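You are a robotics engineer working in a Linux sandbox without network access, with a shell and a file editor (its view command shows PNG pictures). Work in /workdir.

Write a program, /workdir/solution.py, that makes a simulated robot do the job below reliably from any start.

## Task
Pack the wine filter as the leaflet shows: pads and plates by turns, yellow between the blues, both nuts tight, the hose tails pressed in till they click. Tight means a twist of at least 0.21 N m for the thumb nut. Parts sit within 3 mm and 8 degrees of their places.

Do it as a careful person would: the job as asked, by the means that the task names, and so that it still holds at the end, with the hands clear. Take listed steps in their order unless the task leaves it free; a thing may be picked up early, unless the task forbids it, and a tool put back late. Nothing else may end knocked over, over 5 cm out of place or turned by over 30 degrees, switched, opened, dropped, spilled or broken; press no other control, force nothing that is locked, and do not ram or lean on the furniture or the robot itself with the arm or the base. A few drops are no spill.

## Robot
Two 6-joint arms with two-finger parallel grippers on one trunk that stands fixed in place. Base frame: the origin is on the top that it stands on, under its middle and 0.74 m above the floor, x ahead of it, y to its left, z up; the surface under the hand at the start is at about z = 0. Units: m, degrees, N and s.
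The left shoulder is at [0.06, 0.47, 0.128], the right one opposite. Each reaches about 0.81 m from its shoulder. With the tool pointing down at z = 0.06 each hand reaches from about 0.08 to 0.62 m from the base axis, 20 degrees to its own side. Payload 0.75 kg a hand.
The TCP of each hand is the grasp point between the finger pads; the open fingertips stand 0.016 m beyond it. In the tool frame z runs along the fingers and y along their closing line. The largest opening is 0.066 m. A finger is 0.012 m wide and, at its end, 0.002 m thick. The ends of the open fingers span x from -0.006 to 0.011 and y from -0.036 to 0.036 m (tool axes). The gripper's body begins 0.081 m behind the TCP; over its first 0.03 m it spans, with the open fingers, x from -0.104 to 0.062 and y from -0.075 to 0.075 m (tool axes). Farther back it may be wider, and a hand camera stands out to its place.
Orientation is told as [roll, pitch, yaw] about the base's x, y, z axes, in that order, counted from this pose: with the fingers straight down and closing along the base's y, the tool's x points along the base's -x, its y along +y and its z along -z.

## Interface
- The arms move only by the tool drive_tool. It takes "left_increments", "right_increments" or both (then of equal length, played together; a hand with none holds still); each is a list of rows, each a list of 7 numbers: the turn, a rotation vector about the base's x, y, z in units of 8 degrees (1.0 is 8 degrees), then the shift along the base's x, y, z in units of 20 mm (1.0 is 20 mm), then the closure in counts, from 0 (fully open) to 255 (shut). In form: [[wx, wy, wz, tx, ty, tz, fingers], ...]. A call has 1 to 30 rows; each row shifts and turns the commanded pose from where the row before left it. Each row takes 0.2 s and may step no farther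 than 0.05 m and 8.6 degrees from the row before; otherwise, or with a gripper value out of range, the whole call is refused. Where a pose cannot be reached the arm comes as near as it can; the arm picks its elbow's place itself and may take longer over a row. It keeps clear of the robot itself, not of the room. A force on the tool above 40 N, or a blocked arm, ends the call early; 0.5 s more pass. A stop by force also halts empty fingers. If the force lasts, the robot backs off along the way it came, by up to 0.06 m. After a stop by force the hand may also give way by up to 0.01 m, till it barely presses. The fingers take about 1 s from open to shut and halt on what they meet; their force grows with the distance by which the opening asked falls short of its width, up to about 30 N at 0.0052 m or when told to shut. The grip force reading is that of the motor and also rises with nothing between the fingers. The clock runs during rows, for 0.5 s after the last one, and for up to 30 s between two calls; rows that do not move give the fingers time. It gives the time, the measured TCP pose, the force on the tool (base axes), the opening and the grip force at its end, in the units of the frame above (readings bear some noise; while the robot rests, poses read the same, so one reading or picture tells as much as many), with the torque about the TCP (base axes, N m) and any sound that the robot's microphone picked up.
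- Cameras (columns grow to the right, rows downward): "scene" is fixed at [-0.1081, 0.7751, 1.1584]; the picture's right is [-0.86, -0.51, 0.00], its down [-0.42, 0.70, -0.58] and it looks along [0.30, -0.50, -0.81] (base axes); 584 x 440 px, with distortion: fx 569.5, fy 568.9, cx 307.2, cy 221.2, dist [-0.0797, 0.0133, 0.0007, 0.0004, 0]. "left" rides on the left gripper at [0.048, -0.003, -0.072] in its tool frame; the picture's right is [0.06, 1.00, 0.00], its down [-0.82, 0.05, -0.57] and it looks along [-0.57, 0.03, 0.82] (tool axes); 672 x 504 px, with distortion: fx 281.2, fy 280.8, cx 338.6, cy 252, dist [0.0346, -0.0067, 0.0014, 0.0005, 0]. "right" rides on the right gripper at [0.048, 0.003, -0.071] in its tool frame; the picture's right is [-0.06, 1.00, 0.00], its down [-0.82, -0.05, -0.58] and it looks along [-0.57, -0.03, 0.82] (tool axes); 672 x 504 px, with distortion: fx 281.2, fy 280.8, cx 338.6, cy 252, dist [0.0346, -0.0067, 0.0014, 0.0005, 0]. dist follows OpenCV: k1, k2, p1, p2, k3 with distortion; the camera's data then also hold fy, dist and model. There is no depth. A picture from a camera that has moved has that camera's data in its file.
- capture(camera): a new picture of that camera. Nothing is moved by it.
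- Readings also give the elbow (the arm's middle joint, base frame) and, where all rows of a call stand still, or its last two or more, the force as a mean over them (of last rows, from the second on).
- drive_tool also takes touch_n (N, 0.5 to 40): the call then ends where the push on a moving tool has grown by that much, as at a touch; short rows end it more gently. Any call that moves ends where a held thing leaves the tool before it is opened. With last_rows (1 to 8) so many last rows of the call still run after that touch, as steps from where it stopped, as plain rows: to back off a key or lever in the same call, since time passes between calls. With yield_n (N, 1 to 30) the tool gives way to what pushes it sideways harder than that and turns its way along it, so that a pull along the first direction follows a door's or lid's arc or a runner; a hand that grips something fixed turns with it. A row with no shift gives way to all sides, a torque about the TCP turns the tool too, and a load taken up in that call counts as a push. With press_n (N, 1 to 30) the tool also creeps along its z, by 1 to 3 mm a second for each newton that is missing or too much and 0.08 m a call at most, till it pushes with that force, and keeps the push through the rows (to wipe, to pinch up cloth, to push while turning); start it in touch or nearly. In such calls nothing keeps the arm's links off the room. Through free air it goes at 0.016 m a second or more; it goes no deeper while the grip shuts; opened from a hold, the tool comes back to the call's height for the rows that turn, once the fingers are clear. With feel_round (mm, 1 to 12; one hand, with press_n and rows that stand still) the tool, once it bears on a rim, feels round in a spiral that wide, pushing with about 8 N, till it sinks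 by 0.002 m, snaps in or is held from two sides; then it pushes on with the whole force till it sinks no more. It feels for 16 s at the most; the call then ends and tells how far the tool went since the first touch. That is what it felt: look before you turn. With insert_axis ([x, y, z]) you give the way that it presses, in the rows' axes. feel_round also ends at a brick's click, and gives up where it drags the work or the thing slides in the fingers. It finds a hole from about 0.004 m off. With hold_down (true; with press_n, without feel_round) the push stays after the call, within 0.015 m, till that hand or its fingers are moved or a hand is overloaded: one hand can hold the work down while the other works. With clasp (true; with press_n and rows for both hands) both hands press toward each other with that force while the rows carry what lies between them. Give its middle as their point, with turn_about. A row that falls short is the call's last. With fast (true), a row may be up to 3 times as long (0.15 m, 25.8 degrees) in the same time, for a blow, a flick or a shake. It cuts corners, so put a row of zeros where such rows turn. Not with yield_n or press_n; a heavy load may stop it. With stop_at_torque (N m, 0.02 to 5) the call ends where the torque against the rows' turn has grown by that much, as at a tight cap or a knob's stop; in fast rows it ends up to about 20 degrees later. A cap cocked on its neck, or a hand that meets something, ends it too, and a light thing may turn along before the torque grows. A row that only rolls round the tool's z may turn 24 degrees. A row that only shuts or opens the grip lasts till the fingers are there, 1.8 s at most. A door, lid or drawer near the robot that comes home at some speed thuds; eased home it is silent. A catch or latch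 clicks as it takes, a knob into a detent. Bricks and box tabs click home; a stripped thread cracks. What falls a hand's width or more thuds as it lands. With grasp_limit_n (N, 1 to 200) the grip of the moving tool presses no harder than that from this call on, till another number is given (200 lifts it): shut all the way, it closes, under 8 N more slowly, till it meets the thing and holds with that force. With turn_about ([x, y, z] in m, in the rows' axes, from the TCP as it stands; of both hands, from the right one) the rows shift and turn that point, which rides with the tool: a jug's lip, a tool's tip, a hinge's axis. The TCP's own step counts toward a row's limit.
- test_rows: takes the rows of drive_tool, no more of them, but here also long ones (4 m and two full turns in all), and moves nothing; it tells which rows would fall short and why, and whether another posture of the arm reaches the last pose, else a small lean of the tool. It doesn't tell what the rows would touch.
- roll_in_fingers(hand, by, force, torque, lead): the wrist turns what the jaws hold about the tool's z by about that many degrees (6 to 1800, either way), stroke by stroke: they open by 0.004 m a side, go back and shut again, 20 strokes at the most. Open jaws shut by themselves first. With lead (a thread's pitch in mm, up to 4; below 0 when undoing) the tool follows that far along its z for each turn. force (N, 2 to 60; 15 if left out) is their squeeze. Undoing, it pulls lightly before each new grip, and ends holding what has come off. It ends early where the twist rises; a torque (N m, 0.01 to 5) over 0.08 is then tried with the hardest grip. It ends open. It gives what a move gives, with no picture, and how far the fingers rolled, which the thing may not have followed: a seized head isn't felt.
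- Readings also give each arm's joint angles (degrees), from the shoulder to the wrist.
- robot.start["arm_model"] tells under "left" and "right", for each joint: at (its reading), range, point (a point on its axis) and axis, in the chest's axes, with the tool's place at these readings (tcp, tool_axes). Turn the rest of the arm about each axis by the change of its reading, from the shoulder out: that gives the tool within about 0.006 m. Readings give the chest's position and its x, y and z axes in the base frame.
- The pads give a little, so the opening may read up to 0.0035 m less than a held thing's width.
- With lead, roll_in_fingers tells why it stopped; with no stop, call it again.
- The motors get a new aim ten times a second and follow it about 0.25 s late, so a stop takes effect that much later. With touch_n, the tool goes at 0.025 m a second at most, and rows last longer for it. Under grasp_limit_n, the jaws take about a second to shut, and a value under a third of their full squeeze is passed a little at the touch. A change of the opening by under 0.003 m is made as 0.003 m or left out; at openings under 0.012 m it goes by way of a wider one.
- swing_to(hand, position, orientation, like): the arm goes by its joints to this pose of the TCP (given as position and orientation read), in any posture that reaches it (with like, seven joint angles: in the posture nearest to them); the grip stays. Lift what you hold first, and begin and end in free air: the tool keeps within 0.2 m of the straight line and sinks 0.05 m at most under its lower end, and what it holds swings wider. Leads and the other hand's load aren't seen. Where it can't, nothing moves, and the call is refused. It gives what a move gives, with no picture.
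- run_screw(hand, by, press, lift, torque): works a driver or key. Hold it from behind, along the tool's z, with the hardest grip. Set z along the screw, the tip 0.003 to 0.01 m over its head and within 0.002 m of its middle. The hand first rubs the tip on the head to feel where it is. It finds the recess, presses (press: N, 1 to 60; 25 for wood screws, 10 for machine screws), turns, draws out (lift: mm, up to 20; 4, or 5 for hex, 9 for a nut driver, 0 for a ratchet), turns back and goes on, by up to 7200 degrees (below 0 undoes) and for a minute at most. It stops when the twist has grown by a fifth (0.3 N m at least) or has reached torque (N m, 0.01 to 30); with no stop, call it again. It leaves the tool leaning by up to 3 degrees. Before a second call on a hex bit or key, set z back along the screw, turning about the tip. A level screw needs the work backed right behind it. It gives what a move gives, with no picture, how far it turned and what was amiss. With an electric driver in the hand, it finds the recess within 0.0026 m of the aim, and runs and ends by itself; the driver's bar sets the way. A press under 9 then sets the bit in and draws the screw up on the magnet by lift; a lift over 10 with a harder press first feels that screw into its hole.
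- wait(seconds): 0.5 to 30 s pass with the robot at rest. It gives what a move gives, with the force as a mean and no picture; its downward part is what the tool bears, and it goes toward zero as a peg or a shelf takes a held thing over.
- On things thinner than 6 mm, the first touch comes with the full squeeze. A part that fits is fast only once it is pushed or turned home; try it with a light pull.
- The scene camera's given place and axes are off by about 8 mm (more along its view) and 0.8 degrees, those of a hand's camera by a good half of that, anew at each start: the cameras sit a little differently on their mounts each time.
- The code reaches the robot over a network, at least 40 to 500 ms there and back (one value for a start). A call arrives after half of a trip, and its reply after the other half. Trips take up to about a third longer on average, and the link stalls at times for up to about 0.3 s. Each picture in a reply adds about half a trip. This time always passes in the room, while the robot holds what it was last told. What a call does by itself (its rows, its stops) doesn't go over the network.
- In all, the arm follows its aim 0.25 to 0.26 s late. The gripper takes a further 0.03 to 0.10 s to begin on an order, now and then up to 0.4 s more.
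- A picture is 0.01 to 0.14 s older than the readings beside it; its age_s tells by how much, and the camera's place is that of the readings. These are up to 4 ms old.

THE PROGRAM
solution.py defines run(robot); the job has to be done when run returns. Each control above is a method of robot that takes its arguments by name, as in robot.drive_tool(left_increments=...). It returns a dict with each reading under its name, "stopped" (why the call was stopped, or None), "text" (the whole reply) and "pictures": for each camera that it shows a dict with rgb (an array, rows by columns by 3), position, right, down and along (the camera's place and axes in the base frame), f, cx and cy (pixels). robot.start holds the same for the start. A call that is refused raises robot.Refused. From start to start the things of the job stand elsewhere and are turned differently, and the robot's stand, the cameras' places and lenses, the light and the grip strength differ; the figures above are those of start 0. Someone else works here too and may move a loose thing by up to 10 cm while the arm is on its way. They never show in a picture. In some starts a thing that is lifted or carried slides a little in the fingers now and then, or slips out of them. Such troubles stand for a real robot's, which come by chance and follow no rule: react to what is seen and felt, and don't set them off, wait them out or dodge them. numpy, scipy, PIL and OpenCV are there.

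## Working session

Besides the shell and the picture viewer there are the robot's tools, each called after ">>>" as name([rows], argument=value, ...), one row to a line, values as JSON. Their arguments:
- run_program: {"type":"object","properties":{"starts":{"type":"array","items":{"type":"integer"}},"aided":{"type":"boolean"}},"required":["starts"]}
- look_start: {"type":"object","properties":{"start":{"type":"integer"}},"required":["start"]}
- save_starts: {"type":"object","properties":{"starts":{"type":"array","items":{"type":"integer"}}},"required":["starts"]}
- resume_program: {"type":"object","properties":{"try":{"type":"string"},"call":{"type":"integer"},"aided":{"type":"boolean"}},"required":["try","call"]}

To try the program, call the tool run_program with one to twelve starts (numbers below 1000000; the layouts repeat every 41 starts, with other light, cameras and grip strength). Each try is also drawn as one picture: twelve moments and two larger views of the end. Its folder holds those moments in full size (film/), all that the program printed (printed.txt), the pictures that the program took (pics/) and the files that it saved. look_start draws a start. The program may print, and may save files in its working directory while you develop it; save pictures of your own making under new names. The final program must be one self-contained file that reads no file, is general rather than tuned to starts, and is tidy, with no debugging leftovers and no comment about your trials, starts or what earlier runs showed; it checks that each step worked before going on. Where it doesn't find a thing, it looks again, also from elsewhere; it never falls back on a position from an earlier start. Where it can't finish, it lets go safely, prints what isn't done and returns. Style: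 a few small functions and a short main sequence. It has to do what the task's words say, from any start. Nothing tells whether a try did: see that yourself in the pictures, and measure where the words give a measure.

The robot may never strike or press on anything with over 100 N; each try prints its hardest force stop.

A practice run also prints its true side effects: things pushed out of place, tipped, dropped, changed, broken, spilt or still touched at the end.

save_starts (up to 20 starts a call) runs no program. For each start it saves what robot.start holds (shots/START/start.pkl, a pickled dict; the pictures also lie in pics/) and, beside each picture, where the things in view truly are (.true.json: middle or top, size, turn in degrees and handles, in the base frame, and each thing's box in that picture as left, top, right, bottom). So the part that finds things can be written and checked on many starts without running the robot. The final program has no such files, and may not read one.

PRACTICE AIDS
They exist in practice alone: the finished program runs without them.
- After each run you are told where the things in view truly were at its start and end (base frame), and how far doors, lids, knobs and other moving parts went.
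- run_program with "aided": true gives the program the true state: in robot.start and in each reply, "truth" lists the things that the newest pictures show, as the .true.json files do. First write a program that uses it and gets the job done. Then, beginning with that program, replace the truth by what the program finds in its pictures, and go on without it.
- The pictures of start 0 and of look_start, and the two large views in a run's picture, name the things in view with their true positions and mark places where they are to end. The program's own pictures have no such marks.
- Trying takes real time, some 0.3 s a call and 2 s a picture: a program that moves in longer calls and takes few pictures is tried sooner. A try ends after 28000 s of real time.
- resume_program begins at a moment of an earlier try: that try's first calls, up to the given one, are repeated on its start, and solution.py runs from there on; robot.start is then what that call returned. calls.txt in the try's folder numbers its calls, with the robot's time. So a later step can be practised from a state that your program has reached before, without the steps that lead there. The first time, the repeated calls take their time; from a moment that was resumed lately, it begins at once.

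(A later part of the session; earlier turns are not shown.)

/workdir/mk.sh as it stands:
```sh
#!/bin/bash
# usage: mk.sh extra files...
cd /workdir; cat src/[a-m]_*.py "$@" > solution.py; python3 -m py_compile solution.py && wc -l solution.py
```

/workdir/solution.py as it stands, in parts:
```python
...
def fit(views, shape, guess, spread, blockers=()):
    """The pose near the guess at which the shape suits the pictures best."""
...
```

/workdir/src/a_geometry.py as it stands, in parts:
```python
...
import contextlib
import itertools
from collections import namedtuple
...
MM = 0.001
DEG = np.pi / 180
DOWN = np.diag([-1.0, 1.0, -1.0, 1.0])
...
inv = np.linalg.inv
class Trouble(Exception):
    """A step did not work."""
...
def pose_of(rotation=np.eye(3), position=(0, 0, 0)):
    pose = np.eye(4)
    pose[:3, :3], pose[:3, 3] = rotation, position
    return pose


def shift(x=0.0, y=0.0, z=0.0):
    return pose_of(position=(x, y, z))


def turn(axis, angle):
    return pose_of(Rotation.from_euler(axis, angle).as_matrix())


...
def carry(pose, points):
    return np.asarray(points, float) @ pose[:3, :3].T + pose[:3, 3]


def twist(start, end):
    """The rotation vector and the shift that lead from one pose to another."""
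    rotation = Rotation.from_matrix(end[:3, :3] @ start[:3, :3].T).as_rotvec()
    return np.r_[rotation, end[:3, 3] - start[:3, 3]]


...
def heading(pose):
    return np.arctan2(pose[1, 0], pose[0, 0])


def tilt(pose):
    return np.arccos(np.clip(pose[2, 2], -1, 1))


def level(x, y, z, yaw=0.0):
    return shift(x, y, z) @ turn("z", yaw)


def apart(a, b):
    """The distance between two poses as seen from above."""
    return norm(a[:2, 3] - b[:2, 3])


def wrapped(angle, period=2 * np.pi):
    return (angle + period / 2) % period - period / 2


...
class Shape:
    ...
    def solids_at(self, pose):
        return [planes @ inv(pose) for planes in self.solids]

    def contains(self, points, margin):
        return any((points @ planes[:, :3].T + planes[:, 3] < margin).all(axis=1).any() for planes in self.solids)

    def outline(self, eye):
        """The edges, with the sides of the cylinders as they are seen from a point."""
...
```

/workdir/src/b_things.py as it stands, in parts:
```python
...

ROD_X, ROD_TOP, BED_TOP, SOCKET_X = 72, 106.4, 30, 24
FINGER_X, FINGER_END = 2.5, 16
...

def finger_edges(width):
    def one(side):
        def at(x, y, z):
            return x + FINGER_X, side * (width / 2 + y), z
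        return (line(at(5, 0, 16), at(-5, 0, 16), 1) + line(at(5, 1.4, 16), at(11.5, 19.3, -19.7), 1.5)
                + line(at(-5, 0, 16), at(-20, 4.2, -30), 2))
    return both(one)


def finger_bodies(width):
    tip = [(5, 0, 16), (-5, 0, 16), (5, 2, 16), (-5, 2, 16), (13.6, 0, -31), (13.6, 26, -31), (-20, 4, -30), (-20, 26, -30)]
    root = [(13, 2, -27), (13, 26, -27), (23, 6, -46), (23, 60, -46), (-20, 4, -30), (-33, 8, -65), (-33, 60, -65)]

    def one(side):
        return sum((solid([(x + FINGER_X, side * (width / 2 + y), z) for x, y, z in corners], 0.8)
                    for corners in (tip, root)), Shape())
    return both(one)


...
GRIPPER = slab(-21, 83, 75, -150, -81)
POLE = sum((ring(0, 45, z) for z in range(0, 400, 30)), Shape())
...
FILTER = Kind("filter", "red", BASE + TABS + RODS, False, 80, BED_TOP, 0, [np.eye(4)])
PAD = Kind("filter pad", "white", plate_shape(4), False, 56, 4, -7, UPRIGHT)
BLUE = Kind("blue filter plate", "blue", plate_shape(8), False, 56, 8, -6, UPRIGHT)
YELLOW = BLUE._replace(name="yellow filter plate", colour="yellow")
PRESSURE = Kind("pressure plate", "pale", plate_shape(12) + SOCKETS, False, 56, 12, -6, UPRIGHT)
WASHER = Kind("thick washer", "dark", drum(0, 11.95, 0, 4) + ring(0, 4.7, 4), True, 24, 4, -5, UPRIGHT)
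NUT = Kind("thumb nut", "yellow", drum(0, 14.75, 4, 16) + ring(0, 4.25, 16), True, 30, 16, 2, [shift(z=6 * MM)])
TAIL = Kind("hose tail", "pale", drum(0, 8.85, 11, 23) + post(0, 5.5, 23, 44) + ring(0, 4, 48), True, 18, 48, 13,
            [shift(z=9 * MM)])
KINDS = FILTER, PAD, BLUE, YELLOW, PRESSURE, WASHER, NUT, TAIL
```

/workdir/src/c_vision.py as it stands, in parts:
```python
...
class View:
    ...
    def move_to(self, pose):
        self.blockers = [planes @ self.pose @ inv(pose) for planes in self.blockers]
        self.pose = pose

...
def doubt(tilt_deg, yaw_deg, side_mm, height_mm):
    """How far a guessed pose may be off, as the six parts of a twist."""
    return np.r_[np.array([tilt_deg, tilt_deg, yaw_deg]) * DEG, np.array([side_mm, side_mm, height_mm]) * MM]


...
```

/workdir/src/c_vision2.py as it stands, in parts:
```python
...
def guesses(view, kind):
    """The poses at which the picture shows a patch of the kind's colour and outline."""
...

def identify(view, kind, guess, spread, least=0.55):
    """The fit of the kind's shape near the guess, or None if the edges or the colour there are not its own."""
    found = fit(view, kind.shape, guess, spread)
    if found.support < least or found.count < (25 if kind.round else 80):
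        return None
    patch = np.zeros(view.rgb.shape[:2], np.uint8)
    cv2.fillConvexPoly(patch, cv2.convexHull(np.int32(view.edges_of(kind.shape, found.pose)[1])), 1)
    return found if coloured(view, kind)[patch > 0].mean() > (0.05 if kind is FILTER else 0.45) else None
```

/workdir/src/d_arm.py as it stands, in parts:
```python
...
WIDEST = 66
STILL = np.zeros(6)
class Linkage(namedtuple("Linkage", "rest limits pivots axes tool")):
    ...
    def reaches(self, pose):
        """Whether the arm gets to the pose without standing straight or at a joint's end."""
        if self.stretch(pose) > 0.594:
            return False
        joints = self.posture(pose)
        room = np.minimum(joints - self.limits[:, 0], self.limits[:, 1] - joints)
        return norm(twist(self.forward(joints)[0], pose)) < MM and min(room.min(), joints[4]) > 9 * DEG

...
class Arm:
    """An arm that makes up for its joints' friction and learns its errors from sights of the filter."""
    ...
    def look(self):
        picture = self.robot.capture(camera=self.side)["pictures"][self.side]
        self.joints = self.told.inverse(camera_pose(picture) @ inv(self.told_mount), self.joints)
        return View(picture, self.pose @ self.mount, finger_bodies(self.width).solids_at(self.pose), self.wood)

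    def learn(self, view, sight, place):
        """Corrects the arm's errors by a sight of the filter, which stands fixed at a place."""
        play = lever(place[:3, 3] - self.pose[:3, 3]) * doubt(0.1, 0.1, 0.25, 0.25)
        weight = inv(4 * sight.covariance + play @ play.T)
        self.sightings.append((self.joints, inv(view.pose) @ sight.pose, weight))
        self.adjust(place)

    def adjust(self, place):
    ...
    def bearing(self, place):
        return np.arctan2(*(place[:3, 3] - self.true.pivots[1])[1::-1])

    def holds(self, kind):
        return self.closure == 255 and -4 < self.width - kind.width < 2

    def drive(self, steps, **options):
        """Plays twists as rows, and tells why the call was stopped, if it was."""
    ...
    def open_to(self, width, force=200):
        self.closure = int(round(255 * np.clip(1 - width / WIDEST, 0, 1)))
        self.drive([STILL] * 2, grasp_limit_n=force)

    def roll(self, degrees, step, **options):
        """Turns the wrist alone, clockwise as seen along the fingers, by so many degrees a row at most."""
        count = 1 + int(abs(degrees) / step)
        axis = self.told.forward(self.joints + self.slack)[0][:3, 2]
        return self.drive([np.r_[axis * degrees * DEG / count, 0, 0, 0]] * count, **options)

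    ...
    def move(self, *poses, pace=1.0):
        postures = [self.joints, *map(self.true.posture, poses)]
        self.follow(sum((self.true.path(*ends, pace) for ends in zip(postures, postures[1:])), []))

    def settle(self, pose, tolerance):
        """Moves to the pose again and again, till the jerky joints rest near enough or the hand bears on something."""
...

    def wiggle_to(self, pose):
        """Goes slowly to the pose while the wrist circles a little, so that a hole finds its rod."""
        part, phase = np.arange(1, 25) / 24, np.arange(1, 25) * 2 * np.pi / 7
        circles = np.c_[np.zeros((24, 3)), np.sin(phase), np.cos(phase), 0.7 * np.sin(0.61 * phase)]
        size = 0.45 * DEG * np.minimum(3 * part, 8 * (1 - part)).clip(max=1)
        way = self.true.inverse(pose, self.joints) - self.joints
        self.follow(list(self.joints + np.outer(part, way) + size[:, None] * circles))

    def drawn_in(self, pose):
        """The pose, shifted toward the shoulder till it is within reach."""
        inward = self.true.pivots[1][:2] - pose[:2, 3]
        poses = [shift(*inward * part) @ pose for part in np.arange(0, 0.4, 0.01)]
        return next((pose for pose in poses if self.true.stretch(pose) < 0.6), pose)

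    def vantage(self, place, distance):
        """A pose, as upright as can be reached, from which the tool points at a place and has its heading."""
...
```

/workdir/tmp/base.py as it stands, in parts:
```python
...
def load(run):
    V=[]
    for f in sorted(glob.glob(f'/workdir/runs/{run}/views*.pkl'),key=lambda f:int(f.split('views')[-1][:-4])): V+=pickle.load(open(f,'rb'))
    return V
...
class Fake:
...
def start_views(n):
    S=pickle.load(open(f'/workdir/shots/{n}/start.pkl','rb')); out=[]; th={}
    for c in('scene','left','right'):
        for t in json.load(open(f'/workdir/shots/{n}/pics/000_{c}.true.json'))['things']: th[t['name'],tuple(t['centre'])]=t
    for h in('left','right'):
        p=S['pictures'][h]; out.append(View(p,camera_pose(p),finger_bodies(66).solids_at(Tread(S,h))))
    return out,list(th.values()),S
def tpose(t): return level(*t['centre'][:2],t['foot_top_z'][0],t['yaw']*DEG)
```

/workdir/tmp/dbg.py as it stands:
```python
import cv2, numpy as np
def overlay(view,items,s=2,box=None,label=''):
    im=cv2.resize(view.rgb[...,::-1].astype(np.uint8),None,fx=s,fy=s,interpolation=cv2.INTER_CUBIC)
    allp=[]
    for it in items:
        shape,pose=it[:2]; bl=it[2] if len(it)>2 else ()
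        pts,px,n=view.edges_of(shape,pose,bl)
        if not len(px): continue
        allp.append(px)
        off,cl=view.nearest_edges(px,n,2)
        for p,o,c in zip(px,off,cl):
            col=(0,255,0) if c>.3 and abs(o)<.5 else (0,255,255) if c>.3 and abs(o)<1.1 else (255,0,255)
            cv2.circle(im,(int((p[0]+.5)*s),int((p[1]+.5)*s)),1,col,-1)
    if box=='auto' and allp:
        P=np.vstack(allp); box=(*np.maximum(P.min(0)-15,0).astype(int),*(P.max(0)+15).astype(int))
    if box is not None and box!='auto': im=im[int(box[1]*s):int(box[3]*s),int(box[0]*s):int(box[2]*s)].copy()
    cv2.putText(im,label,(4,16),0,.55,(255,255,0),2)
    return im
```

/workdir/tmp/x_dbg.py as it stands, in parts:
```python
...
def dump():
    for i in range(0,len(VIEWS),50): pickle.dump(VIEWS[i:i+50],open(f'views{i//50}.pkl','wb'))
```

```bash
cd /workdir && cat > src/e_bench.py <<'E'
# ---------------------------------------------------------------- the bench: both arms and what they know

# A seat is a part's place along and above the filter (mm), and the height at which the part meets its rod or socket.
Seat = namedtuple("Seat", "kind x z mouth")
Plan = namedtuple("Plan", "arm grip place goal")
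SPOTS = [shift(x, side * y) for side in (1, -1)
         for x, y in ((0.2, 0.08), (0.33, 0.08), (0.12, 0.3), (0.25, 0.3), (0.38, 0.3), (0.5, 0.33))]
ROUGH = doubt(3, 4, 8, 8)


class Bench:
    def __init__(self, robot):
        self.arms = [Arm(robot, "left"), Arm(robot, "right")]
        self.arm, self.filter = self.arms[0], None
        self.hints = {kind.name: [] for kind in KINDS}
        self.obstacles = POLE.points

    def place_of(self, seat):
        return self.filter @ shift(seat.x * MM, 0, seat.z * MM)

    def add_obstacle(self, kind, place):
        self.obstacles = np.r_[self.obstacles, carry(place, kind.shape.outline(np.ones(3))[:, :3])]

    def clear(self, pose, width=WIDEST):
        """Whether the hand has room at the pose."""
        points = carry(inv(pose), self.obstacles)
        return not (carry(pose, GRIPPER.points)[:, 2].min() < 12 * MM or GRIPPER.contains(points, 5 * MM)
                    or finger_bodies(width).contains(points, MM))

    def travel(self, arm, goal):
        """Takes a hand to a pose, over the top of everything and in front of the leaflet, with the other one aside."""
        for other in self.arms:
            if other is not arm and goal is not arm.home and apart(other.pose, other.home) > 0.04:
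                self.travel(other, other.home)
        height = self.obstacles[len(POLE.points):, 2].max(initial=ROD_TOP * MM) + 0.05
        front = (arm.pose if self.filter is None else self.filter)[0, 3] + 0.06
        stops = [arm.drawn_in(pose_of(pose[:3, :3], (min(pose[0, 3], front), pose[1, 3], max(pose[2, 3], height))))
                 for pose in (arm.pose, goal)]
        short = (abs(twist(arm.pose, goal)) < doubt(12, 12, 20, 1000)).all()
        self.arm = arm
        arm.move(*() if short else stops, arm.drawn_in(goal))

    def look_at(self, place, distance, arms=()):
        """A picture from the nearest hand that can get over the place, or None."""
        for arm in sorted(arms or self.arms, key=lambda arm: arm.distance(place)):
            pose = arm.vantage(place, distance)
            if pose is not None and self.clear(pose):
                self.travel(arm, pose)
                return arm.look()
        return None

    def search(self, kind, near, arms=()):
        """The first picture that shows a loose thing of the kind, and the fit there. Pictures at hand come first."""
        hints = self.hints[kind.name]
        for yaw, spot in itertools.product((0, 60, -60), [near, *sorted(SPOTS, key=lambda spot: apart(spot, near))]):
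            hints.sort(key=lambda hint: -apart(hint[1], near))
            while hints:
                view, guess = hints.pop()
                found = identify(view, kind, guess, ROUGH, 0.64 if yaw else 0.7)
                if found and self.is_loose(kind, view, found.pose):
                    hints[:] = [hint for hint in hints if apart(hint[1], found.pose) > (10 + 0.8 * kind.width) * MM]
                    return view, found
            view = self.look_at(level(*spot[:2, 3], 0.02, yaw * DEG), 0.26, arms)
            for other in KINDS if view else ():
                if (other is FILTER) == (kind is FILTER):
                    self.hints[other.name] += [(view, guess) for guess in guesses(view, other)]
        raise Trouble(f"no {kind.name} is to be seen")

    def is_loose(self, kind, view, place):
        """Tells a plate from the filter's top, and a pad from the pressure plate."""
        if kind is FILTER or kind.round:
            return True
        on_filter = apart(place, self.filter) < 0.02 and abs(wrapped(heading(place) - heading(self.filter), np.pi)) < 5 * DEG
        return not on_filter and not (kind is PAD and identify(view, PRESSURE, place @ shift(z=-8 * MM), ROUGH, 0.72))

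    def calibrate(self, arm):
        """Shows the filter to the arm from several sides. The first arm also settles where the filter stands."""
        self.hints[FILTER.name].clear()
        view, sight = self.search(FILTER, shift(arm.pose[0, 3]) if self.filter is None else self.filter, [arm])
        if self.filter is None:
            self.filter = level(*sight.pose[:2, 3], 0, heading(sight.pose) % np.pi)
        if sight.pose[:3, 0] @ self.filter[:3, 0] < 0:
            sight = sight._replace(pose=sight.pose @ turn("z", np.pi))
        arm.learn(view, sight, self.filter)
        for yaw, x, distance in ((0, 0, 0.18), (75, 50, 0.14), (0, 72, 0.1), (0, -50, 0.1), (-90, -50, 0.14), (-90, 0, 0.09)):
            aim = self.filter @ level(arm.sign * x * MM, -0.02 * (yaw == 0), 0.05, (arm.sign * yaw - 90) * DEG)
            view = self.look_at(aim, distance, [arm])
            sight = view and identify(view, FILTER, self.filter, doubt(2, 2.5, 6, 6), 0.6)
            if sight:
                arm.learn(view, sight, self.filter)
        if len(arm.sightings) < 4:
            raise Trouble(f"the {arm.side} hand could not see the filter well")
        if arm is self.arms[0]:
            self.filter = inv(arm.stand) @ self.filter
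            arm.adjust(self.filter)
            self.add_obstacle(FILTER, self.filter)

    def plan(self, kind, place, goal, rise=0.025):
        """A hand and the most upright grip with which it reaches a part at both poses, or None."""
        arms = sorted(self.arms, key=lambda arm: max(arm.distance(place), arm.distance(goal)))
        for grip, arm in itertools.product(grips(kind), arms):
            def usable(pose):
                hand = kept_above(pose @ grip, 0, kind.width)
                return (abs(hand[2, 1]) < 0.5 and arm.true.reaches(shift(z=rise) @ hand) and arm.true.reaches(hand)
                        and self.clear(hand, opening(kind)))
            start = next(filter(usable, alike(kind, place, 0 if kind.round else arm.sign * np.pi / 2)), None)
            end = start if start is None else next(filter(usable, alike(kind, goal, heading(start))), None)
            if end is not None:
                return Plan(arm, grip, start, end)
        return None


def opening(kind):
    return min(kind.width + 14, WIDEST)


def grips(kind):
    """The tool's poses on a part: upright and in the middle first, then leaning or nearer to an end."""
    ways = (itertools.product((0, -12, 12, -24, 24, -36, 36, 48), [0]) if kind.round
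            else itertools.product(range(0, 50, 8), (0, 15, 30)))
    return [shift(along * MM, 0, (kind.fingertips + 5) * MM) @ turn("y", lean * DEG) @ DOWN
            @ shift(0 if kind is NUT else -FINGER_X * MM, 0, (5 - FINGER_END) * MM)
            for lean, along in sorted(ways, key=lambda way: abs(way[0]) + 1.2 * way[1])]


def alike(kind, pose, yaw):
    """The poses in which the part looks the same; those that lie level across and head nearest to the yaw come first."""
    poses = [pose @ turn("z", angle * DEG) for angle in range(0, 360, 10 if kind.round else 180)]
    return sorted(poses, key=lambda pose: 30 * abs(pose[2, 1]) + abs(wrapped(heading(pose) - yaw)))


def kept_above(pose, floor, width):
    """The tool's pose, raised if need be till its fingertips are above a height."""
    return shift(z=max(0, floor + MM / 2 - carry(pose, finger_edges(width).points)[:, 2].min())) @ pose


def levelled(kind, pose):
    """The pose without a tilt that is too small to be believed."""
    return level(*pose[:3, 3], heading(pose)) if tilt(pose) < (8 if kind.round else 3) * DEG else pose


E
cat > src/f_steps.py <<'E'
# ---------------------------------------------------------------- taking a part and putting it on

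def pick(bench, kind, plan):
    """Looks at the part twice on the way down, grips it, and gives its pose in the tool's frame."""
    arm, grip, place, _ = plan
    arm.open_to(opening(kind))
    for height, spread in ((80, ROUGH), (25, doubt(0.5 if kind.round else 2, 2.5, 3, 3))):
        bench.travel(arm, shift(z=height * MM) @ place @ grip)
        found = identify(arm.look(), kind, place, spread, 0.55 if kind.round else 0.68)
        if not found:
            raise Trouble("it is not where it was seen")
        place = levelled(kind, found.pose)
    hand = kept_above(place @ grip, 0, kind.width)
    arm.settle(shift(z=22 * MM) @ hand, doubt(1, 0.6, 1, 3))
    arm.move(shift(z=3 * MM) @ hand, pace=0.25)
    arm.settle(hand, doubt(1, 0.6, 1, 1.2))
    arm.open_to(0, 15 if kind is PAD else 200)
    if not arm.holds(kind):
        raise Trouble("the fingers did not close on it")
    return inv(arm.pose) @ place


def in_hand(arm, kind, held):
    """The part's pose in the tool's frame, measured anew: it may have slid or swung in the fingers."""
    view = arm.look()
    view.move_to(arm.mount)
    slid, swung = (fit(view, kind.shape, held, np.r_[np.array([0.4, swing, 0.4]) * DEG, np.array([along, 0.8, 5]) * MM])
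                   for swing, along in ((0.5 if kind.round else 1.5, 3), (7, 7)))
    found = swung if swung.support > slid.support + 0.06 else slid
    if not arm.holds(kind) or found.support < 0.45:
        raise Trouble("it does not sit in the fingers")
    return found.pose


def socket_seen(bench, arm, held, goal):
    """The goal, shifted as far as the pressure plate is seen to lie off the filter's middle."""
    view, plate = arm.look(), bench.place_of(STACK[-1])
    view.blockers += TAIL.shape.solids_at(arm.pose @ held)
    found = fit(view, PRESSURE.shape, plate, doubt(0.3, 0.5, 1.5, 1.5))
    return shift(*(found.pose - plate)[:2, 3]) @ goal if found.support > 0.5 else goal


def insert(bench, arm, seat, goal, held):
    """Carries the part over its rods or socket and works it on; gives its pose in the tool's frame."""
    def at(height, aside=(0, 0)):
        return shift(*aside, (seat.mouth + height) * MM - goal[2, 3]) @ goal @ inv(held)

    arm.move(arm.drawn_in(shift(z=0.03) @ arm.pose), pace=0.5)
    bench.travel(arm, at(22))
    held = in_hand(arm, seat.kind, held)
    if seat.kind is TAIL:
        goal = socket_seen(bench, arm, held, goal)
    for aside in np.array([(0, 0), (0, 0), (1, 0), (-1, 0), (0, 1), (0, -1), (1, 1), (-1, -1), (1, -1), (-1, 1)]) * 1.4 * MM:
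        arm.move(at(7, aside), pace=0.2)
        arm.settle(at(3, aside), doubt(1, 3, 0.5, 1.5) if seat.kind.round else doubt(0.8, 0.25, 0.5, 1.5))
        arm.wiggle_to(at(-9, aside))
        held = in_hand(arm, seat.kind, held)
        ends = np.array([(ROD_X, 0, 0), (-ROD_X, 0, 0)]) * MM * (not seat.kind.round)
        if carry(arm.pose @ held, ends)[:, 2].max() < (seat.mouth - 3.5) * MM:
            return held
    raise Trouble("it would not go on")


def lower(bench, arm, seat, goal, held):
    """Takes the part down its rods as far as the hand has room, and lets go."""
    hand = kept_above(shift(z=3 * MM) @ level(*goal[:2, 3], seat.z * MM, heading(goal)) @ inv(held), (seat.z + 4) * MM, arm.width)
    while hand[2, 3] < arm.pose[2, 3] and not bench.clear(hand, opening(seat.kind)):
        hand = shift(z=2 * MM) @ hand
    if hand[2, 3] < arm.pose[2, 3] - 4 * MM:
        arm.move(hand, pace=0.3)


def let_go(arm):
    arm.open_to(arm.width + 16)
    for _ in range(2):
        with contextlib.suppress(Trouble):
            return arm.move(arm.drawn_in(shift(z=max(0.03, 0.145 - arm.pose[2, 3])) @ arm.pose), pace=0.6)


def sighted(bench, seat, height):
    """Where the part is, if it is on its rods or in its socket; it is looked for near a height (mm)."""
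    goal = shift(z=(height - seat.z) * MM) @ bench.place_of(seat)
    for yaw in (None, 0, 45):
        view = bench.arm.look() if yaw is None else bench.look_at(level(*goal[:2, 3], 0.1, yaw * DEG), 0.06)
        found = view and identify(view, seat.kind, goal, doubt(0.5 if seat.kind.round else 2, 1, 1.5, 4))
        if found and apart(found.pose, goal) < 4 * MM:
            return found.pose
    return None


def draw_nearer(bench, kind, place):
    """Hooks the shut fingers behind a part that lies too far out to be gripped, and draws it in."""
    arm = min(bench.arms, key=lambda arm: arm.distance(place))
    away = arm.bearing(place)
    if not kind.round:
        away += wrapped(heading(place) + np.pi / 2 - away, np.pi)
    behind = level(*place[:3, 3], away) @ shift((kind.width / 2 + 24) * MM)
    hook = arm.vantage(behind, FINGER_END * MM)
    if hook is None or not bench.clear(hook, 0):
        raise Trouble("no hand can get at it")
    hook = kept_above(hook, MM, 0)
    arm.open_to(4)
    bench.travel(arm, shift(z=0.03) @ hook)
    arm.settle(hook, doubt(3, 3, 3, 1.5))
    arm.move(shift(*-0.06 * behind[:2, 0]) @ hook, pace=0.25)
    raise Trouble("it had to be drawn nearer")


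def bring(bench, seat, place):
    """Takes the part from its place to its seat. If it will not go on, it is laid back."""
    plan = bench.plan(seat.kind, place, shift(z=(seat.mouth - 9 - seat.z) * MM) @ bench.place_of(seat))
    if not plan:
        draw_nearer(bench, seat.kind, place)
    arm, held = plan.arm, pick(bench, seat.kind, plan)
    taken_from = arm.pose @ held
    try:
        held = insert(bench, arm, seat, plan.goal, held)
    except Trouble:
        if arm.holds(seat.kind):
            bench.travel(arm, shift(z=0.03) @ taken_from @ inv(held))
            arm.move(shift(z=4 * MM) @ taken_from @ inv(held), pace=0.25)
        raise
    lower(bench, arm, seat, plan.goal, held)


def put_on(bench, seat):
    kind, goal = seat.kind, bench.place_of(seat)
    near = shift(-0.1) @ goal if kind.round else shift(0.15, 0.3 if kind is PAD else -0.3)
    for _ in range(8):
        place = levelled(kind, bench.search(kind, near)[1].pose)
        try:
            bring(bench, seat, place)
        except Trouble as trouble:
            print(f"{kind.name}: {trouble}")
            near = bench.arm.pose
            for hints in bench.hints.values():
                hints.clear()
        let_go(bench.arm)
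        pose = sighted(bench, seat, seat.z) if apart(bench.arm.pose, goal) < 0.05 else None
        if pose is not None and -2.5 * MM < (pose - goal)[2, 3] < 5 * MM:
            return bench.add_obstacle(kind, goal)
    raise Trouble(f"the {kind.name} could not be put on")


# ---------------------------------------------------------------- nuts and hose tails

STROKE = 320
TWIST = 0.33


def take_hold(bench, seat, kind, height):
    """Brings an open hand, as upright as may be, over a part that is on the filter."""
    place = shift(z=(height - seat.z) * MM) @ bench.place_of(seat)
    plan = bench.plan(kind, place, place, rise=0)
    if not plan:
        raise Trouble(f"no hand can get at the {kind.name}")
    plan.arm.open_to(opening(kind))
    bench.travel(plan.arm, shift(z=0.028) @ plan.place @ plan.grip)
    return plan


def grip_nut(bench, arm, seat, height, ahead, force):
    """Turns the open hand back till it has so many degrees ahead of it, and grips the nut. Gives the nut's height."""
    arm.open_to(opening(NUT))
    arm.roll(STROKE / 2 + arm.sign * arm.joints[5] / DEG - ahead, 23)
    nut = shift(z=(height - seat.z) * MM) @ bench.place_of(seat)
    found = identify(arm.look(), NUT, nut, doubt(0.3, 1, 1.5, 2), 0.45)
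    if not found:
        raise Trouble("the nut is not on its rod")
    hand = level(*found.pose[:3, 3], heading(arm.pose @ DOWN)) @ shift(z=2 * MM) @ grips(NUT)[0]
    arm.settle(hand, doubt(1.5, 5, 0.9, 1.7))
    arm.open_to(0, force)
    return found.pose[2, 3] / MM


def run_down(bench, seat):
    """Spins the nut with a light grip till it lies on its washer."""
    arm, height, stalled = take_hold(bench, seat, NUT, seat.z).arm, seat.z, False
    for _ in range(16):
        height = grip_nut(bench, arm, seat, height, STROKE, 12)
        stalled = arm.roll(STROKE, 14, stop_at_torque=0.09)
        if stalled and height < NUT_HOME + 2.2:
            return let_go(arm)
    raise Trouble("the nut does not run down")


def tighten(bench, seat):
    """Turns the nut on in small steps with the full grip, till the wrist reads the twist with some to spare."""
    arm = take_hold(bench, seat, NUT, NUT_HOME).arm
    for _ in range(4):
        grip_nut(bench, arm, seat, NUT_HOME, STROKE / 2 + 30, 200)
        twists = [0, 0, 0]
        for _ in range(28):
            arm.roll(5 if twists[-1] > TWIST / 2 else 10, 4)
            twists.append(arm.moment[2])
            if np.mean(twists[-3:]) > TWIST:
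                print(f"thumb nut: tight at {np.mean(twists[-3:]):.2f} N m")
                return let_go(arm)
            if -arm.sign * arm.joints[5] > STROKE / 2 * DEG:
                break
    raise Trouble("the nut does not come tight")


def press_home(bench, seat):
    """Holds the tail by its barb, with the fingertips on its collar, and pushes till it clicks."""
    barb = TAIL._replace(width=11, fingertips=25)
    for force in (16, 28, 30, 30):
        if "snap" in bench.arm.sounds:
            break
        arm, grip, place, _ = take_hold(bench, seat, barb, seat.z)
        found = identify(arm.look(), TAIL, place, doubt(1, 1, 1.5, 2), 0.45)
        if not found:
            raise Trouble("the hose tail is not in its socket")
        arm.move(shift(z=4 * MM) @ levelled(TAIL, found.pose) @ grip, pace=0.3)
        arm.settle(levelled(TAIL, found.pose) @ grip, doubt(1, 5, 0.7, 1.5))
        arm.open_to(0)
        arm.drive([STILL] * 14, press_n=force, insert_axis=[0, 0, -1])
        let_go(arm)
    if "snap" not in bench.arm.sounds:
        raise Trouble("the hose tail did not click")
    bench.arm.sounds = ""


# ---------------------------------------------------------------- the job

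LAYERS = PAD, BLUE, PAD, YELLOW, PAD, BLUE, PAD, PRESSURE
LEVELS = BED_TOP + np.cumsum([0] + [kind.thickness for kind in LAYERS])
NUT_HOME = LEVELS[-1] + WASHER.thickness
STACK = [Seat(kind, 0, z, ROD_TOP) for kind, z in zip(LAYERS, LEVELS)]
WASHERS = [Seat(WASHER, x, LEVELS[-1], ROD_TOP) for x in (ROD_X, -ROD_X)]
NUTS = [Seat(NUT, x, THREAD_TOP, ROD_TOP) for x in (ROD_X, -ROD_X)]
TAILS = [Seat(TAIL, x, LEVELS[-1] + 1.5, LEVELS[-1] + 12) for x in (SOCKET_X, -SOCKET_X)]
STEPS = ([(put_on, seat) for seat in STACK + WASHERS]
         + [(step, seat) for seat in NUTS for step in (put_on, run_down)] + [(tighten, seat) for seat in NUTS[::-1]]
         + [(step, seat) for seat in TAILS for step in (put_on, press_home)])


def run(robot):
    bench, to_do = Bench(robot), list(STEPS)
    try:
        for arm in bench.arms:
            bench.calibrate(arm)
        while to_do:
            step, seat = to_do[0]
            step(bench, seat)
            to_do.pop(0)
        print("The filter is packed.")
    except (Trouble, robot.Refused) as trouble:
        print(f"Stopped: {trouble}. Not done:", "; ".join(f"{step.__name__} {seat.kind.name}" for step, seat in to_do))
        let_go(bench.arm)
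    for arm in bench.arms:
        with contextlib.suppress(Trouble):
            bench.travel(arm, arm.home)
E
sed -i 's/^ROD_X, ROD_TOP, BED_TOP, SOCKET_X = 72, 106.4, 30, 24/ROD_X, ROD_TOP, THREAD_TOP, BED_TOP, SOCKET_X = 72, 106.4, 94, 30, 24/; s/^def finger_edges/@functools.cache\ndef finger_edges/; s/^def finger_bodies/@functools.cache\ndef finger_bodies/' src/b_things.py; sed -i 's/^import itertools/import functools\nimport itertools/' src/a_geometry.py
cat > tmp/x_log.py <<'E'


# ================= development logging
import pickle, time, sys
np.set_printoptions(suppress=True,precision=2,linewidth=170)
def fmt(t): return '['+' '.join(f'{v:.1f}' for v in t[:3]/DEG)+' | '+' '.join(f'{v:.1f}' for v in t[3:]/MM)+']'
def pf(p): return f'({p[0,3]/MM:.1f} {p[1,3]/MM:.1f} {p[2,3]/MM:.1f} h{heading(p)/DEG:.0f} t{tilt(p)/DEG:.1f})'
LOG=open('log.txt','w'); N=dict(calls=0,t=0,views=0); BENCH=[]
def log(*a): _print(f"{N['calls']:4d} {N['t']:6.0f}",*a,file=LOG,flush=True)
_print=print
def print(*a): _print(f"[{N['calls']}]",*a); log('PRINT',*a)
class Spy:
    def __init__(s,r): s.r=r; s.start=r.start; s.Refused=r.Refused
    def __getattr__(s,name):
        def call(**kw):
            rep=getattr(s.r,name)(**kw); N['calls']+=1; N['t']=rep.get('time_s',N['t'])
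            if rep.get('stopped') or rep.get('heard'): log('  REPLY',rep.get('stopped'),'heard',rep.get('heard'))
            if rep.get('heard') and 'snap' not in str(rep['heard']): print('heard',rep['heard'])
            N['truth']=rep.get('truth') or N.get('truth')
            return rep
        return call
def wrap(owner,name,after=None,before=None):
    f=owner[name] if isinstance(owner,dict) else getattr(owner,name)
    @functools.wraps(f)
    def g(*a,**k):
        if before: before(*a,**k)
        r=f(*a,**k)
        if after: after(r,*a,**k)
        return r
    owner.__setitem__(name,g) if isinstance(owner,dict) else setattr(owner,name,g)
    return g
import os; os.makedirs('v',exist_ok=True)
VF=open('views.pk','wb')
def _look(v,arm):
    v.n=N['views']; N['views']+=1
    pickle.dump(('view',v.n,dict(jpg=cv2.imencode('.jpg',v.rgb.astype(np.uint8)[...,::-1],[1,93])[1],f=v.focal[0],fy=v.focal[1],cx=v.centre[0],cy=v.centre[1],dist=v.dist,pose=v.pose,blockers=v.blockers,wood=v.wood,tool=arm.pose,mount=arm.mount,side=arm.side,truth=N.get('truth'),call=N['calls'])),VF); VF.flush()
wrap(Arm,'look',_look)
def _fit(r,view,shape,guess,spread):
    k=next((k for k in KINDS if k.shape is shape),None)
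    if k and hasattr(view,'n'):
        who=sys._getframe(2).f_code.co_name; who=sys._getframe(3).f_code.co_name if who in('identify','<genexpr>') else who
        if who!='search' or r.support>.55: log(f'  v{view.n}',who,k.name.split()[-1],pf(r.pose),'d',fmt(twist(guess,r.pose)),f's{r.support:.2f} n{r.count:.0f}')
        pickle.dump(('fit',view.n,dict(kind=k.name,fit=r.pose,guess=guess,spread=spread,pose=view.pose,who=who,support=r.support)),VF)
G=globals(); wrap(G,'fit',_fit)
wrap(Bench,'plan',lambda r,b,k,*a,**kw:log('  plan',r and (r.arm.side,'lean',round(np.arctan2(-r.grip[0,2],-r.grip[2,2])/DEG),'x',round(r.grip[0,3]/MM),pf(r.place),pf(r.goal))))
wrap(Bench,'calibrate',lambda r,b,a:log('  errors',a.side,a.errors[:9]/DEG,a.errors[9:12]/MM,pf(a.stand),'filter',pf(b.filter)))
wrap(Arm,'roll',lambda r,a,d,s,**k:log(f'  roll {d:.0f} j6 {a.joints[5]/DEG:.0f} m {a.moment[2]:.2f} f',a.force,f'w{a.width:.1f}',pf(a.pose)) if a.closure==255 else 0)
wrap(Arm,'wiggle_to',lambda r,a,p:log('  wiggled',fmt(twist(p,a.pose)),a.force))
wrap(Arm,'settle',lambda r,a,p,t:log('  UNSETTLED',fmt(twist(p,a.pose)),a.force) if (abs(twist(p,a.pose))>t).any() else 0)
wrap(Arm,'open_to',lambda r,a,w,f=0:log(f'  shut {a.width:.1f}',a.force) if w==0 else 0)
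wrap(G,'pick',lambda r,b,k,p:log('  picked',fmt(twist(inv(p.grip),r))))
def snapshot(b,i):
    pickle.dump(('state',N['calls'],dict(step=i,filter=b.filter,obstacles=b.obstacles,arm=b.arms.index(b.arm),arms=[{k:(tuple(v) if isinstance(v,Linkage) else v) for k,v in a.__dict__.items() if k!='robot'} for a in b.arms])),VF); VF.flush()
def _step(i,f):
    @functools.wraps(f)
    def g(b,s): log('STEP',i,f.__name__,s.kind.name,s.x,f'real {time.time()-T0:.0f}'); snapshot(b,i); return f(b,s)
    return g
T0=time.time()
STEPS=[(_step(i,f),s) for i,(f,s) in enumerate(STEPS)]
_run=run
def run(robot): _run(Spy(robot))
E
cat > tmp/an18.py <<'E'
exec(open('tmp/base.py').read())
lay=pickle.load(open('tmp/layouts.pkl','rb')); FP={}
for n in map(int,sys.argv[1:]):
    vs,th,S=start_views(n); b=Bench(Fake(S)); best=None
    for a,v in zip(b.arms,vs):
        v.wood=a.wood
        for g in guesses(v,FILTER):
            f=identify(v,FILTER,g,ROUGH,.7)
            if f and (best is None or f.count>best.count): best=f
    p=S['pictures']['scene']
    F=level(*best.pose[:2,3],0,heading(best.pose)%np.pi) if best else level(lay[n][0],lay[n][1],0,lay[n][2]*DEG)
    b.filter=F; b.add_obstacle(FILTER,F); out=[]; t0=time.time()
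    parts=[(t['name'],tpose(t)) for t in th]
    for step,seat in STEPS:
        k=seat.kind; goal=b.place_of(seat)
        if step is put_on:
            near=shift(-0.1)@goal if k.round else shift(0.15,0.3 if k is PAD else -0.3)
            c=sorted([(apart(p,near),i) for i,(m,p) in enumerate(parts) if m==k.name])
            pl=b.plan(k,parts.pop(c[0][1])[1],shift(z=(seat.mouth-9-seat.z)*MM)@goal) if c else 0
            b.add_obstacle(k,goal)
        elif step is tighten: continue
        else: pl=b.plan(k if k is NUT else TAIL._replace(width=11,fingertips=25),goal,goal,0)
        if not pl: out.append('?' if pl==0 else 'NONE'); continue
        lean=round(np.arctan2(-pl.grip[0,2],-pl.grip[2,2])/DEG); al=round((pl.grip@shift(FINGER_X*MM*(k is not NUT),0,.011))[0,3]/MM)
        out.append((pl.arm.side[0].upper() if step is put_on else pl.arm.side[0])+str(lean)+(f'+{al}' if al else '')+(f'y{heading(pl.place)/DEG:.0f}' if k.round and abs(heading(pl.place))>.2 else ''))
    print(n,bool(best),F[:2,3].round(2),round(heading(F)/DEG),' '.join(out),round(time.time()-t0))
E
export OMP_NUM_THREADS=1 OPENBLAS_NUM_THREADS=1; ./mk.sh tmp/x_log.py; python3 tmp/an18.py $(seq 0 19) > tmp/o1 2>&1 & python3 tmp/an18.py $(seq 20 39) > tmp/o2 2>&1; wait; cat tmp/o1 tmp/o2
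```

```text
1087 solution.py
0 True [0.32 0.02] 91 L0 R0 L0 R0 L0 R0 L0 R0 L0y-45 R0y-145 L0 l0 R0y-86 r0 L0 l0 L0y-25 l0 0
1 True [0.33 0.13] 77 L0 R32 L0 R32 L0 R32 L0 R32 L0y-34 L0 L0y146 l0 L0 l0 L0 l0 L0 l0 0
2 False [0.23 0.04] 94 L0 R0 L0 R0 L0 R0 L0 R0 L0y-143 R0y-43 L0y-83 l0 R0 r0 L0 l0 L0y-13 l0 0
3 True [ 0.36 -0.04] 85 L16 R0 L16 R0 L16 R0 L16 R0 L0y47 R0 L0 l0 R0 r0 R0 r0 R0 r0 0
4 True [0.33 0.03] 77 L0 R8 L0 R8 L0 R8 L0 R8 L0 R0y138 L0 l0 R0y-12 r0 L0 l0 L0 l0 0
5 True [ 0.35 -0.01] 80 L0 R0 L0 R0 L0 R0 L8 R0 L0 R0 L0 l0 R0 r0 L0 l0 R0 r0 0
6 True [0.35 0.02] 89 L0 R8 L0 R8 L0 R8 L0 R8 L0 R0y-32 L0 l0 R0 r0 L0 l0 R0 r0 0
7 True [0.34 0.08] 83 L0 R16 L0 R16 L0 ? L0 R16 L0y146 L0y46 L0y13 l0 L0 l0 L0 l0 L0y-44 l0 0
8 True [0.3  0.12] 105 L0 R32 L0 R32 L0 R32 L0 R32 L0 L0 L0y38 l0 L0 l0 L0 l0 L0 l0 0
9 True [0.31 0.04] 86 L0 R8 L0 R8 L0 R8 L0 R8 L0y144 R0y-146 L0y74 l0 R0 r0 L0 l0 L0y-36 l0 0
10 True [ 0.34 -0.02] 82 L8 R0 L8 R0 L8 R0 L8 R0 L0 R0 L0 l0 R0 r0 L0 l0 R0 r0 0
11 True [0.3  0.03] 79 L0 R0 L0 R0 L0 R0 L0 R0 L0 R0y-59 L0 l0 R0 r0 L0 l0 L0 l0 0
12 True [0.27 0.03] 91 L0 R0 L0 R0 L0 R0 L0 R0 L0 R0y-136 L0 l0 R0y-66 r0 L0 l0 L0y-16 l0 0
13 True [0.35 0.06] 81 L0 R16 L0 R16 L0 R16 L32 R16 L0 R0y-38 L0 l0 R0 r0 L0 l0 L0 l0 0
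14 True [0.32 0.01] 94 L0 R0 L0 R0 L0 R0 L0 R0 L0y150 R0y50 L0y87 l0 R0 r0 L0 l0 R0y-40 r0 0
15 True [ 0.34 -0.05] 98 L8 R0 L8 R0 L8 R0 L8 R0 L0 R0 L0 l0 R0y-108 r0 R0 r0 R0 r0 0
16 True [0.36 0.07] 82 L0 R16 L0 R16 L0 R16 L0 R16 L0 R0 L0 l0 R0 r0 L0 l0 L0 l0 0
17 True [0.31 0.05] 85 L0 R8 L0 R8 L0 R8 L0 R8 L0 R0y144 L0 l0 R0y-156 r0 L0 l0 L0 l0 0
18 True [0.38 0.1 ] 85 L0 R40 L0 R40 L0 R40 L0 R40 L0 L0y-115 L0 l0 L0 l0 L0 l0 L0 l0 0
19 True [0.41 0.16] 85 L0 L16 L0 L40+30 L0 L0 L0 R40+30 L0 L0 L0 l0 L0 l0 L0 l0 L0 l0 0
20 True [0.36 0.02] 90 L0 R8 L0 R8 L0 R8 L0 R8 L0 R0y63 L0 l0 R0y-139 r0 L0 l0 R0y13 r0 0
21 True [ 0.28 -0.08] 97 L16 R0 L16 R0 L16 R0 L16 R0 R0y-150 R0y-130 R0y120 r0 R0 r0 R0 r0 R0y-20 r0 0
22 True [ 0.36 -0.08] 92 L24 R0 L24 R0 L24 R0 L24 R0 R0y-48 R0y-48 R-12 r0 R0 r0 R0 r0 R0y12 r0 0
23 True [0.3 0. ] 101 L0 R0 L0 R0 L0 R0 L0 R0 L0 R0y56 L0y-24 l0 R0y-134 r0 L0 l0 R0 r0 0
24 True [0.28 0.11] 97 L0 R24 L0 R24 L0 R24 L0 R24 L0 L0y-144 L0 l0 L0y-16 l0 L0 l0 L0y-34 l0 0
25 True [ 0.3 -0. ] 102 L0 R0 L0 R0 L0 R0 L0 R0 L0y146 R0y-164 L0y-14 l0 R0y-144 r0 L0 l0 R0y-154 r0 0
26 True [ 0.35 -0.04] 84 L16 R0 L16 R0 L16 R0 L16 R0 L0 R0 L0 l0 R0 r0 R0 r0 R0 r0 0
27 True [0.34 0.02] 96 L0 R8 L0 R8 L0 R8 L0 R8 L0 R0 L0 l0 R0 r0 L0 l0 R0 r0 0
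28 True [ 0.34 -0.02] 87 L8 R0 L8 R0 L8 R0 L8 R0 L0y-155 R0 L0y136 l0 R0 r0 L0 l0 R0 r0 0
29 True [0.31 0.04] 103 L0 R8 L0 R8 L0 R8 L0 R8 L0 R0 L0 l0 R0 r0 L0 l0 L0 l0 0
30 True [0.34 0.1 ] 80 L0 R24 L0 R24 L0 R24 NONE R24 L0y146 L0y-144 L0y106 l0 L0 l0 L0 l0 L0y-34 l0 0
31 True [0.34 0.07] 84 L0 R16 L0 R16 L0 R16 NONE R16 L0 R0 L0 l0 R0 r0 L0 l0 L0 l0 0
32 True [0.34 0.07] 80 L0 R16 L0 R16 L0 R16 L0 R16 L0y145 R0y35 L0 l0 R0y-45 r0 L0 l0 L0y35 l0 0
33 True [0.33 0.04] 93 L0 R8 L0 R8 L0 R8 L0 R8 L0y-54 R0 L0y36 l0 R0 r0 L0 l0 L0 l0 0
34 True [0.35 0.03] 87 L0 R8 L0 R8 L0 R8 L0 R8 L0 R0 L0 l0 R0 r0 L0 l0 L0 l0 0
35 True [ 0.36 -0.04] 97 L16 R0 L16 R0 L16 R0 L16 R0 L0y53 R0y-147 L0 l0 R0y-107 r0 R0 r0 R0y-37 r0 0
36 True [0.36 0.12] 82 L0 R32 L0 R32 L0 R32 L0 R32 L0 L0 L0 l0 L0 l0 L0 l0 L0 l0 0
37 True [0.32 0.01] 84 L0 R0 L0 R0 L0 R0 L0 R0 L0y150 R0y-130 L0y-80 l0 R0 r0 L0 l0 R0 r0 0
38 True [0.3  0.06] 79 L0 R8 L0 R8 L0 R8 L0 R8 L0 R0y42 L0 l0 R0y-28 r0 L0 l0 L0 l0 0
39 True [0.35 0.03] 99 L0 R8 L0 R8 L0 R8 L0 R8 L0 R0 L0 l0 R0y-34 r0 L0 l0 L0 l0 0
```

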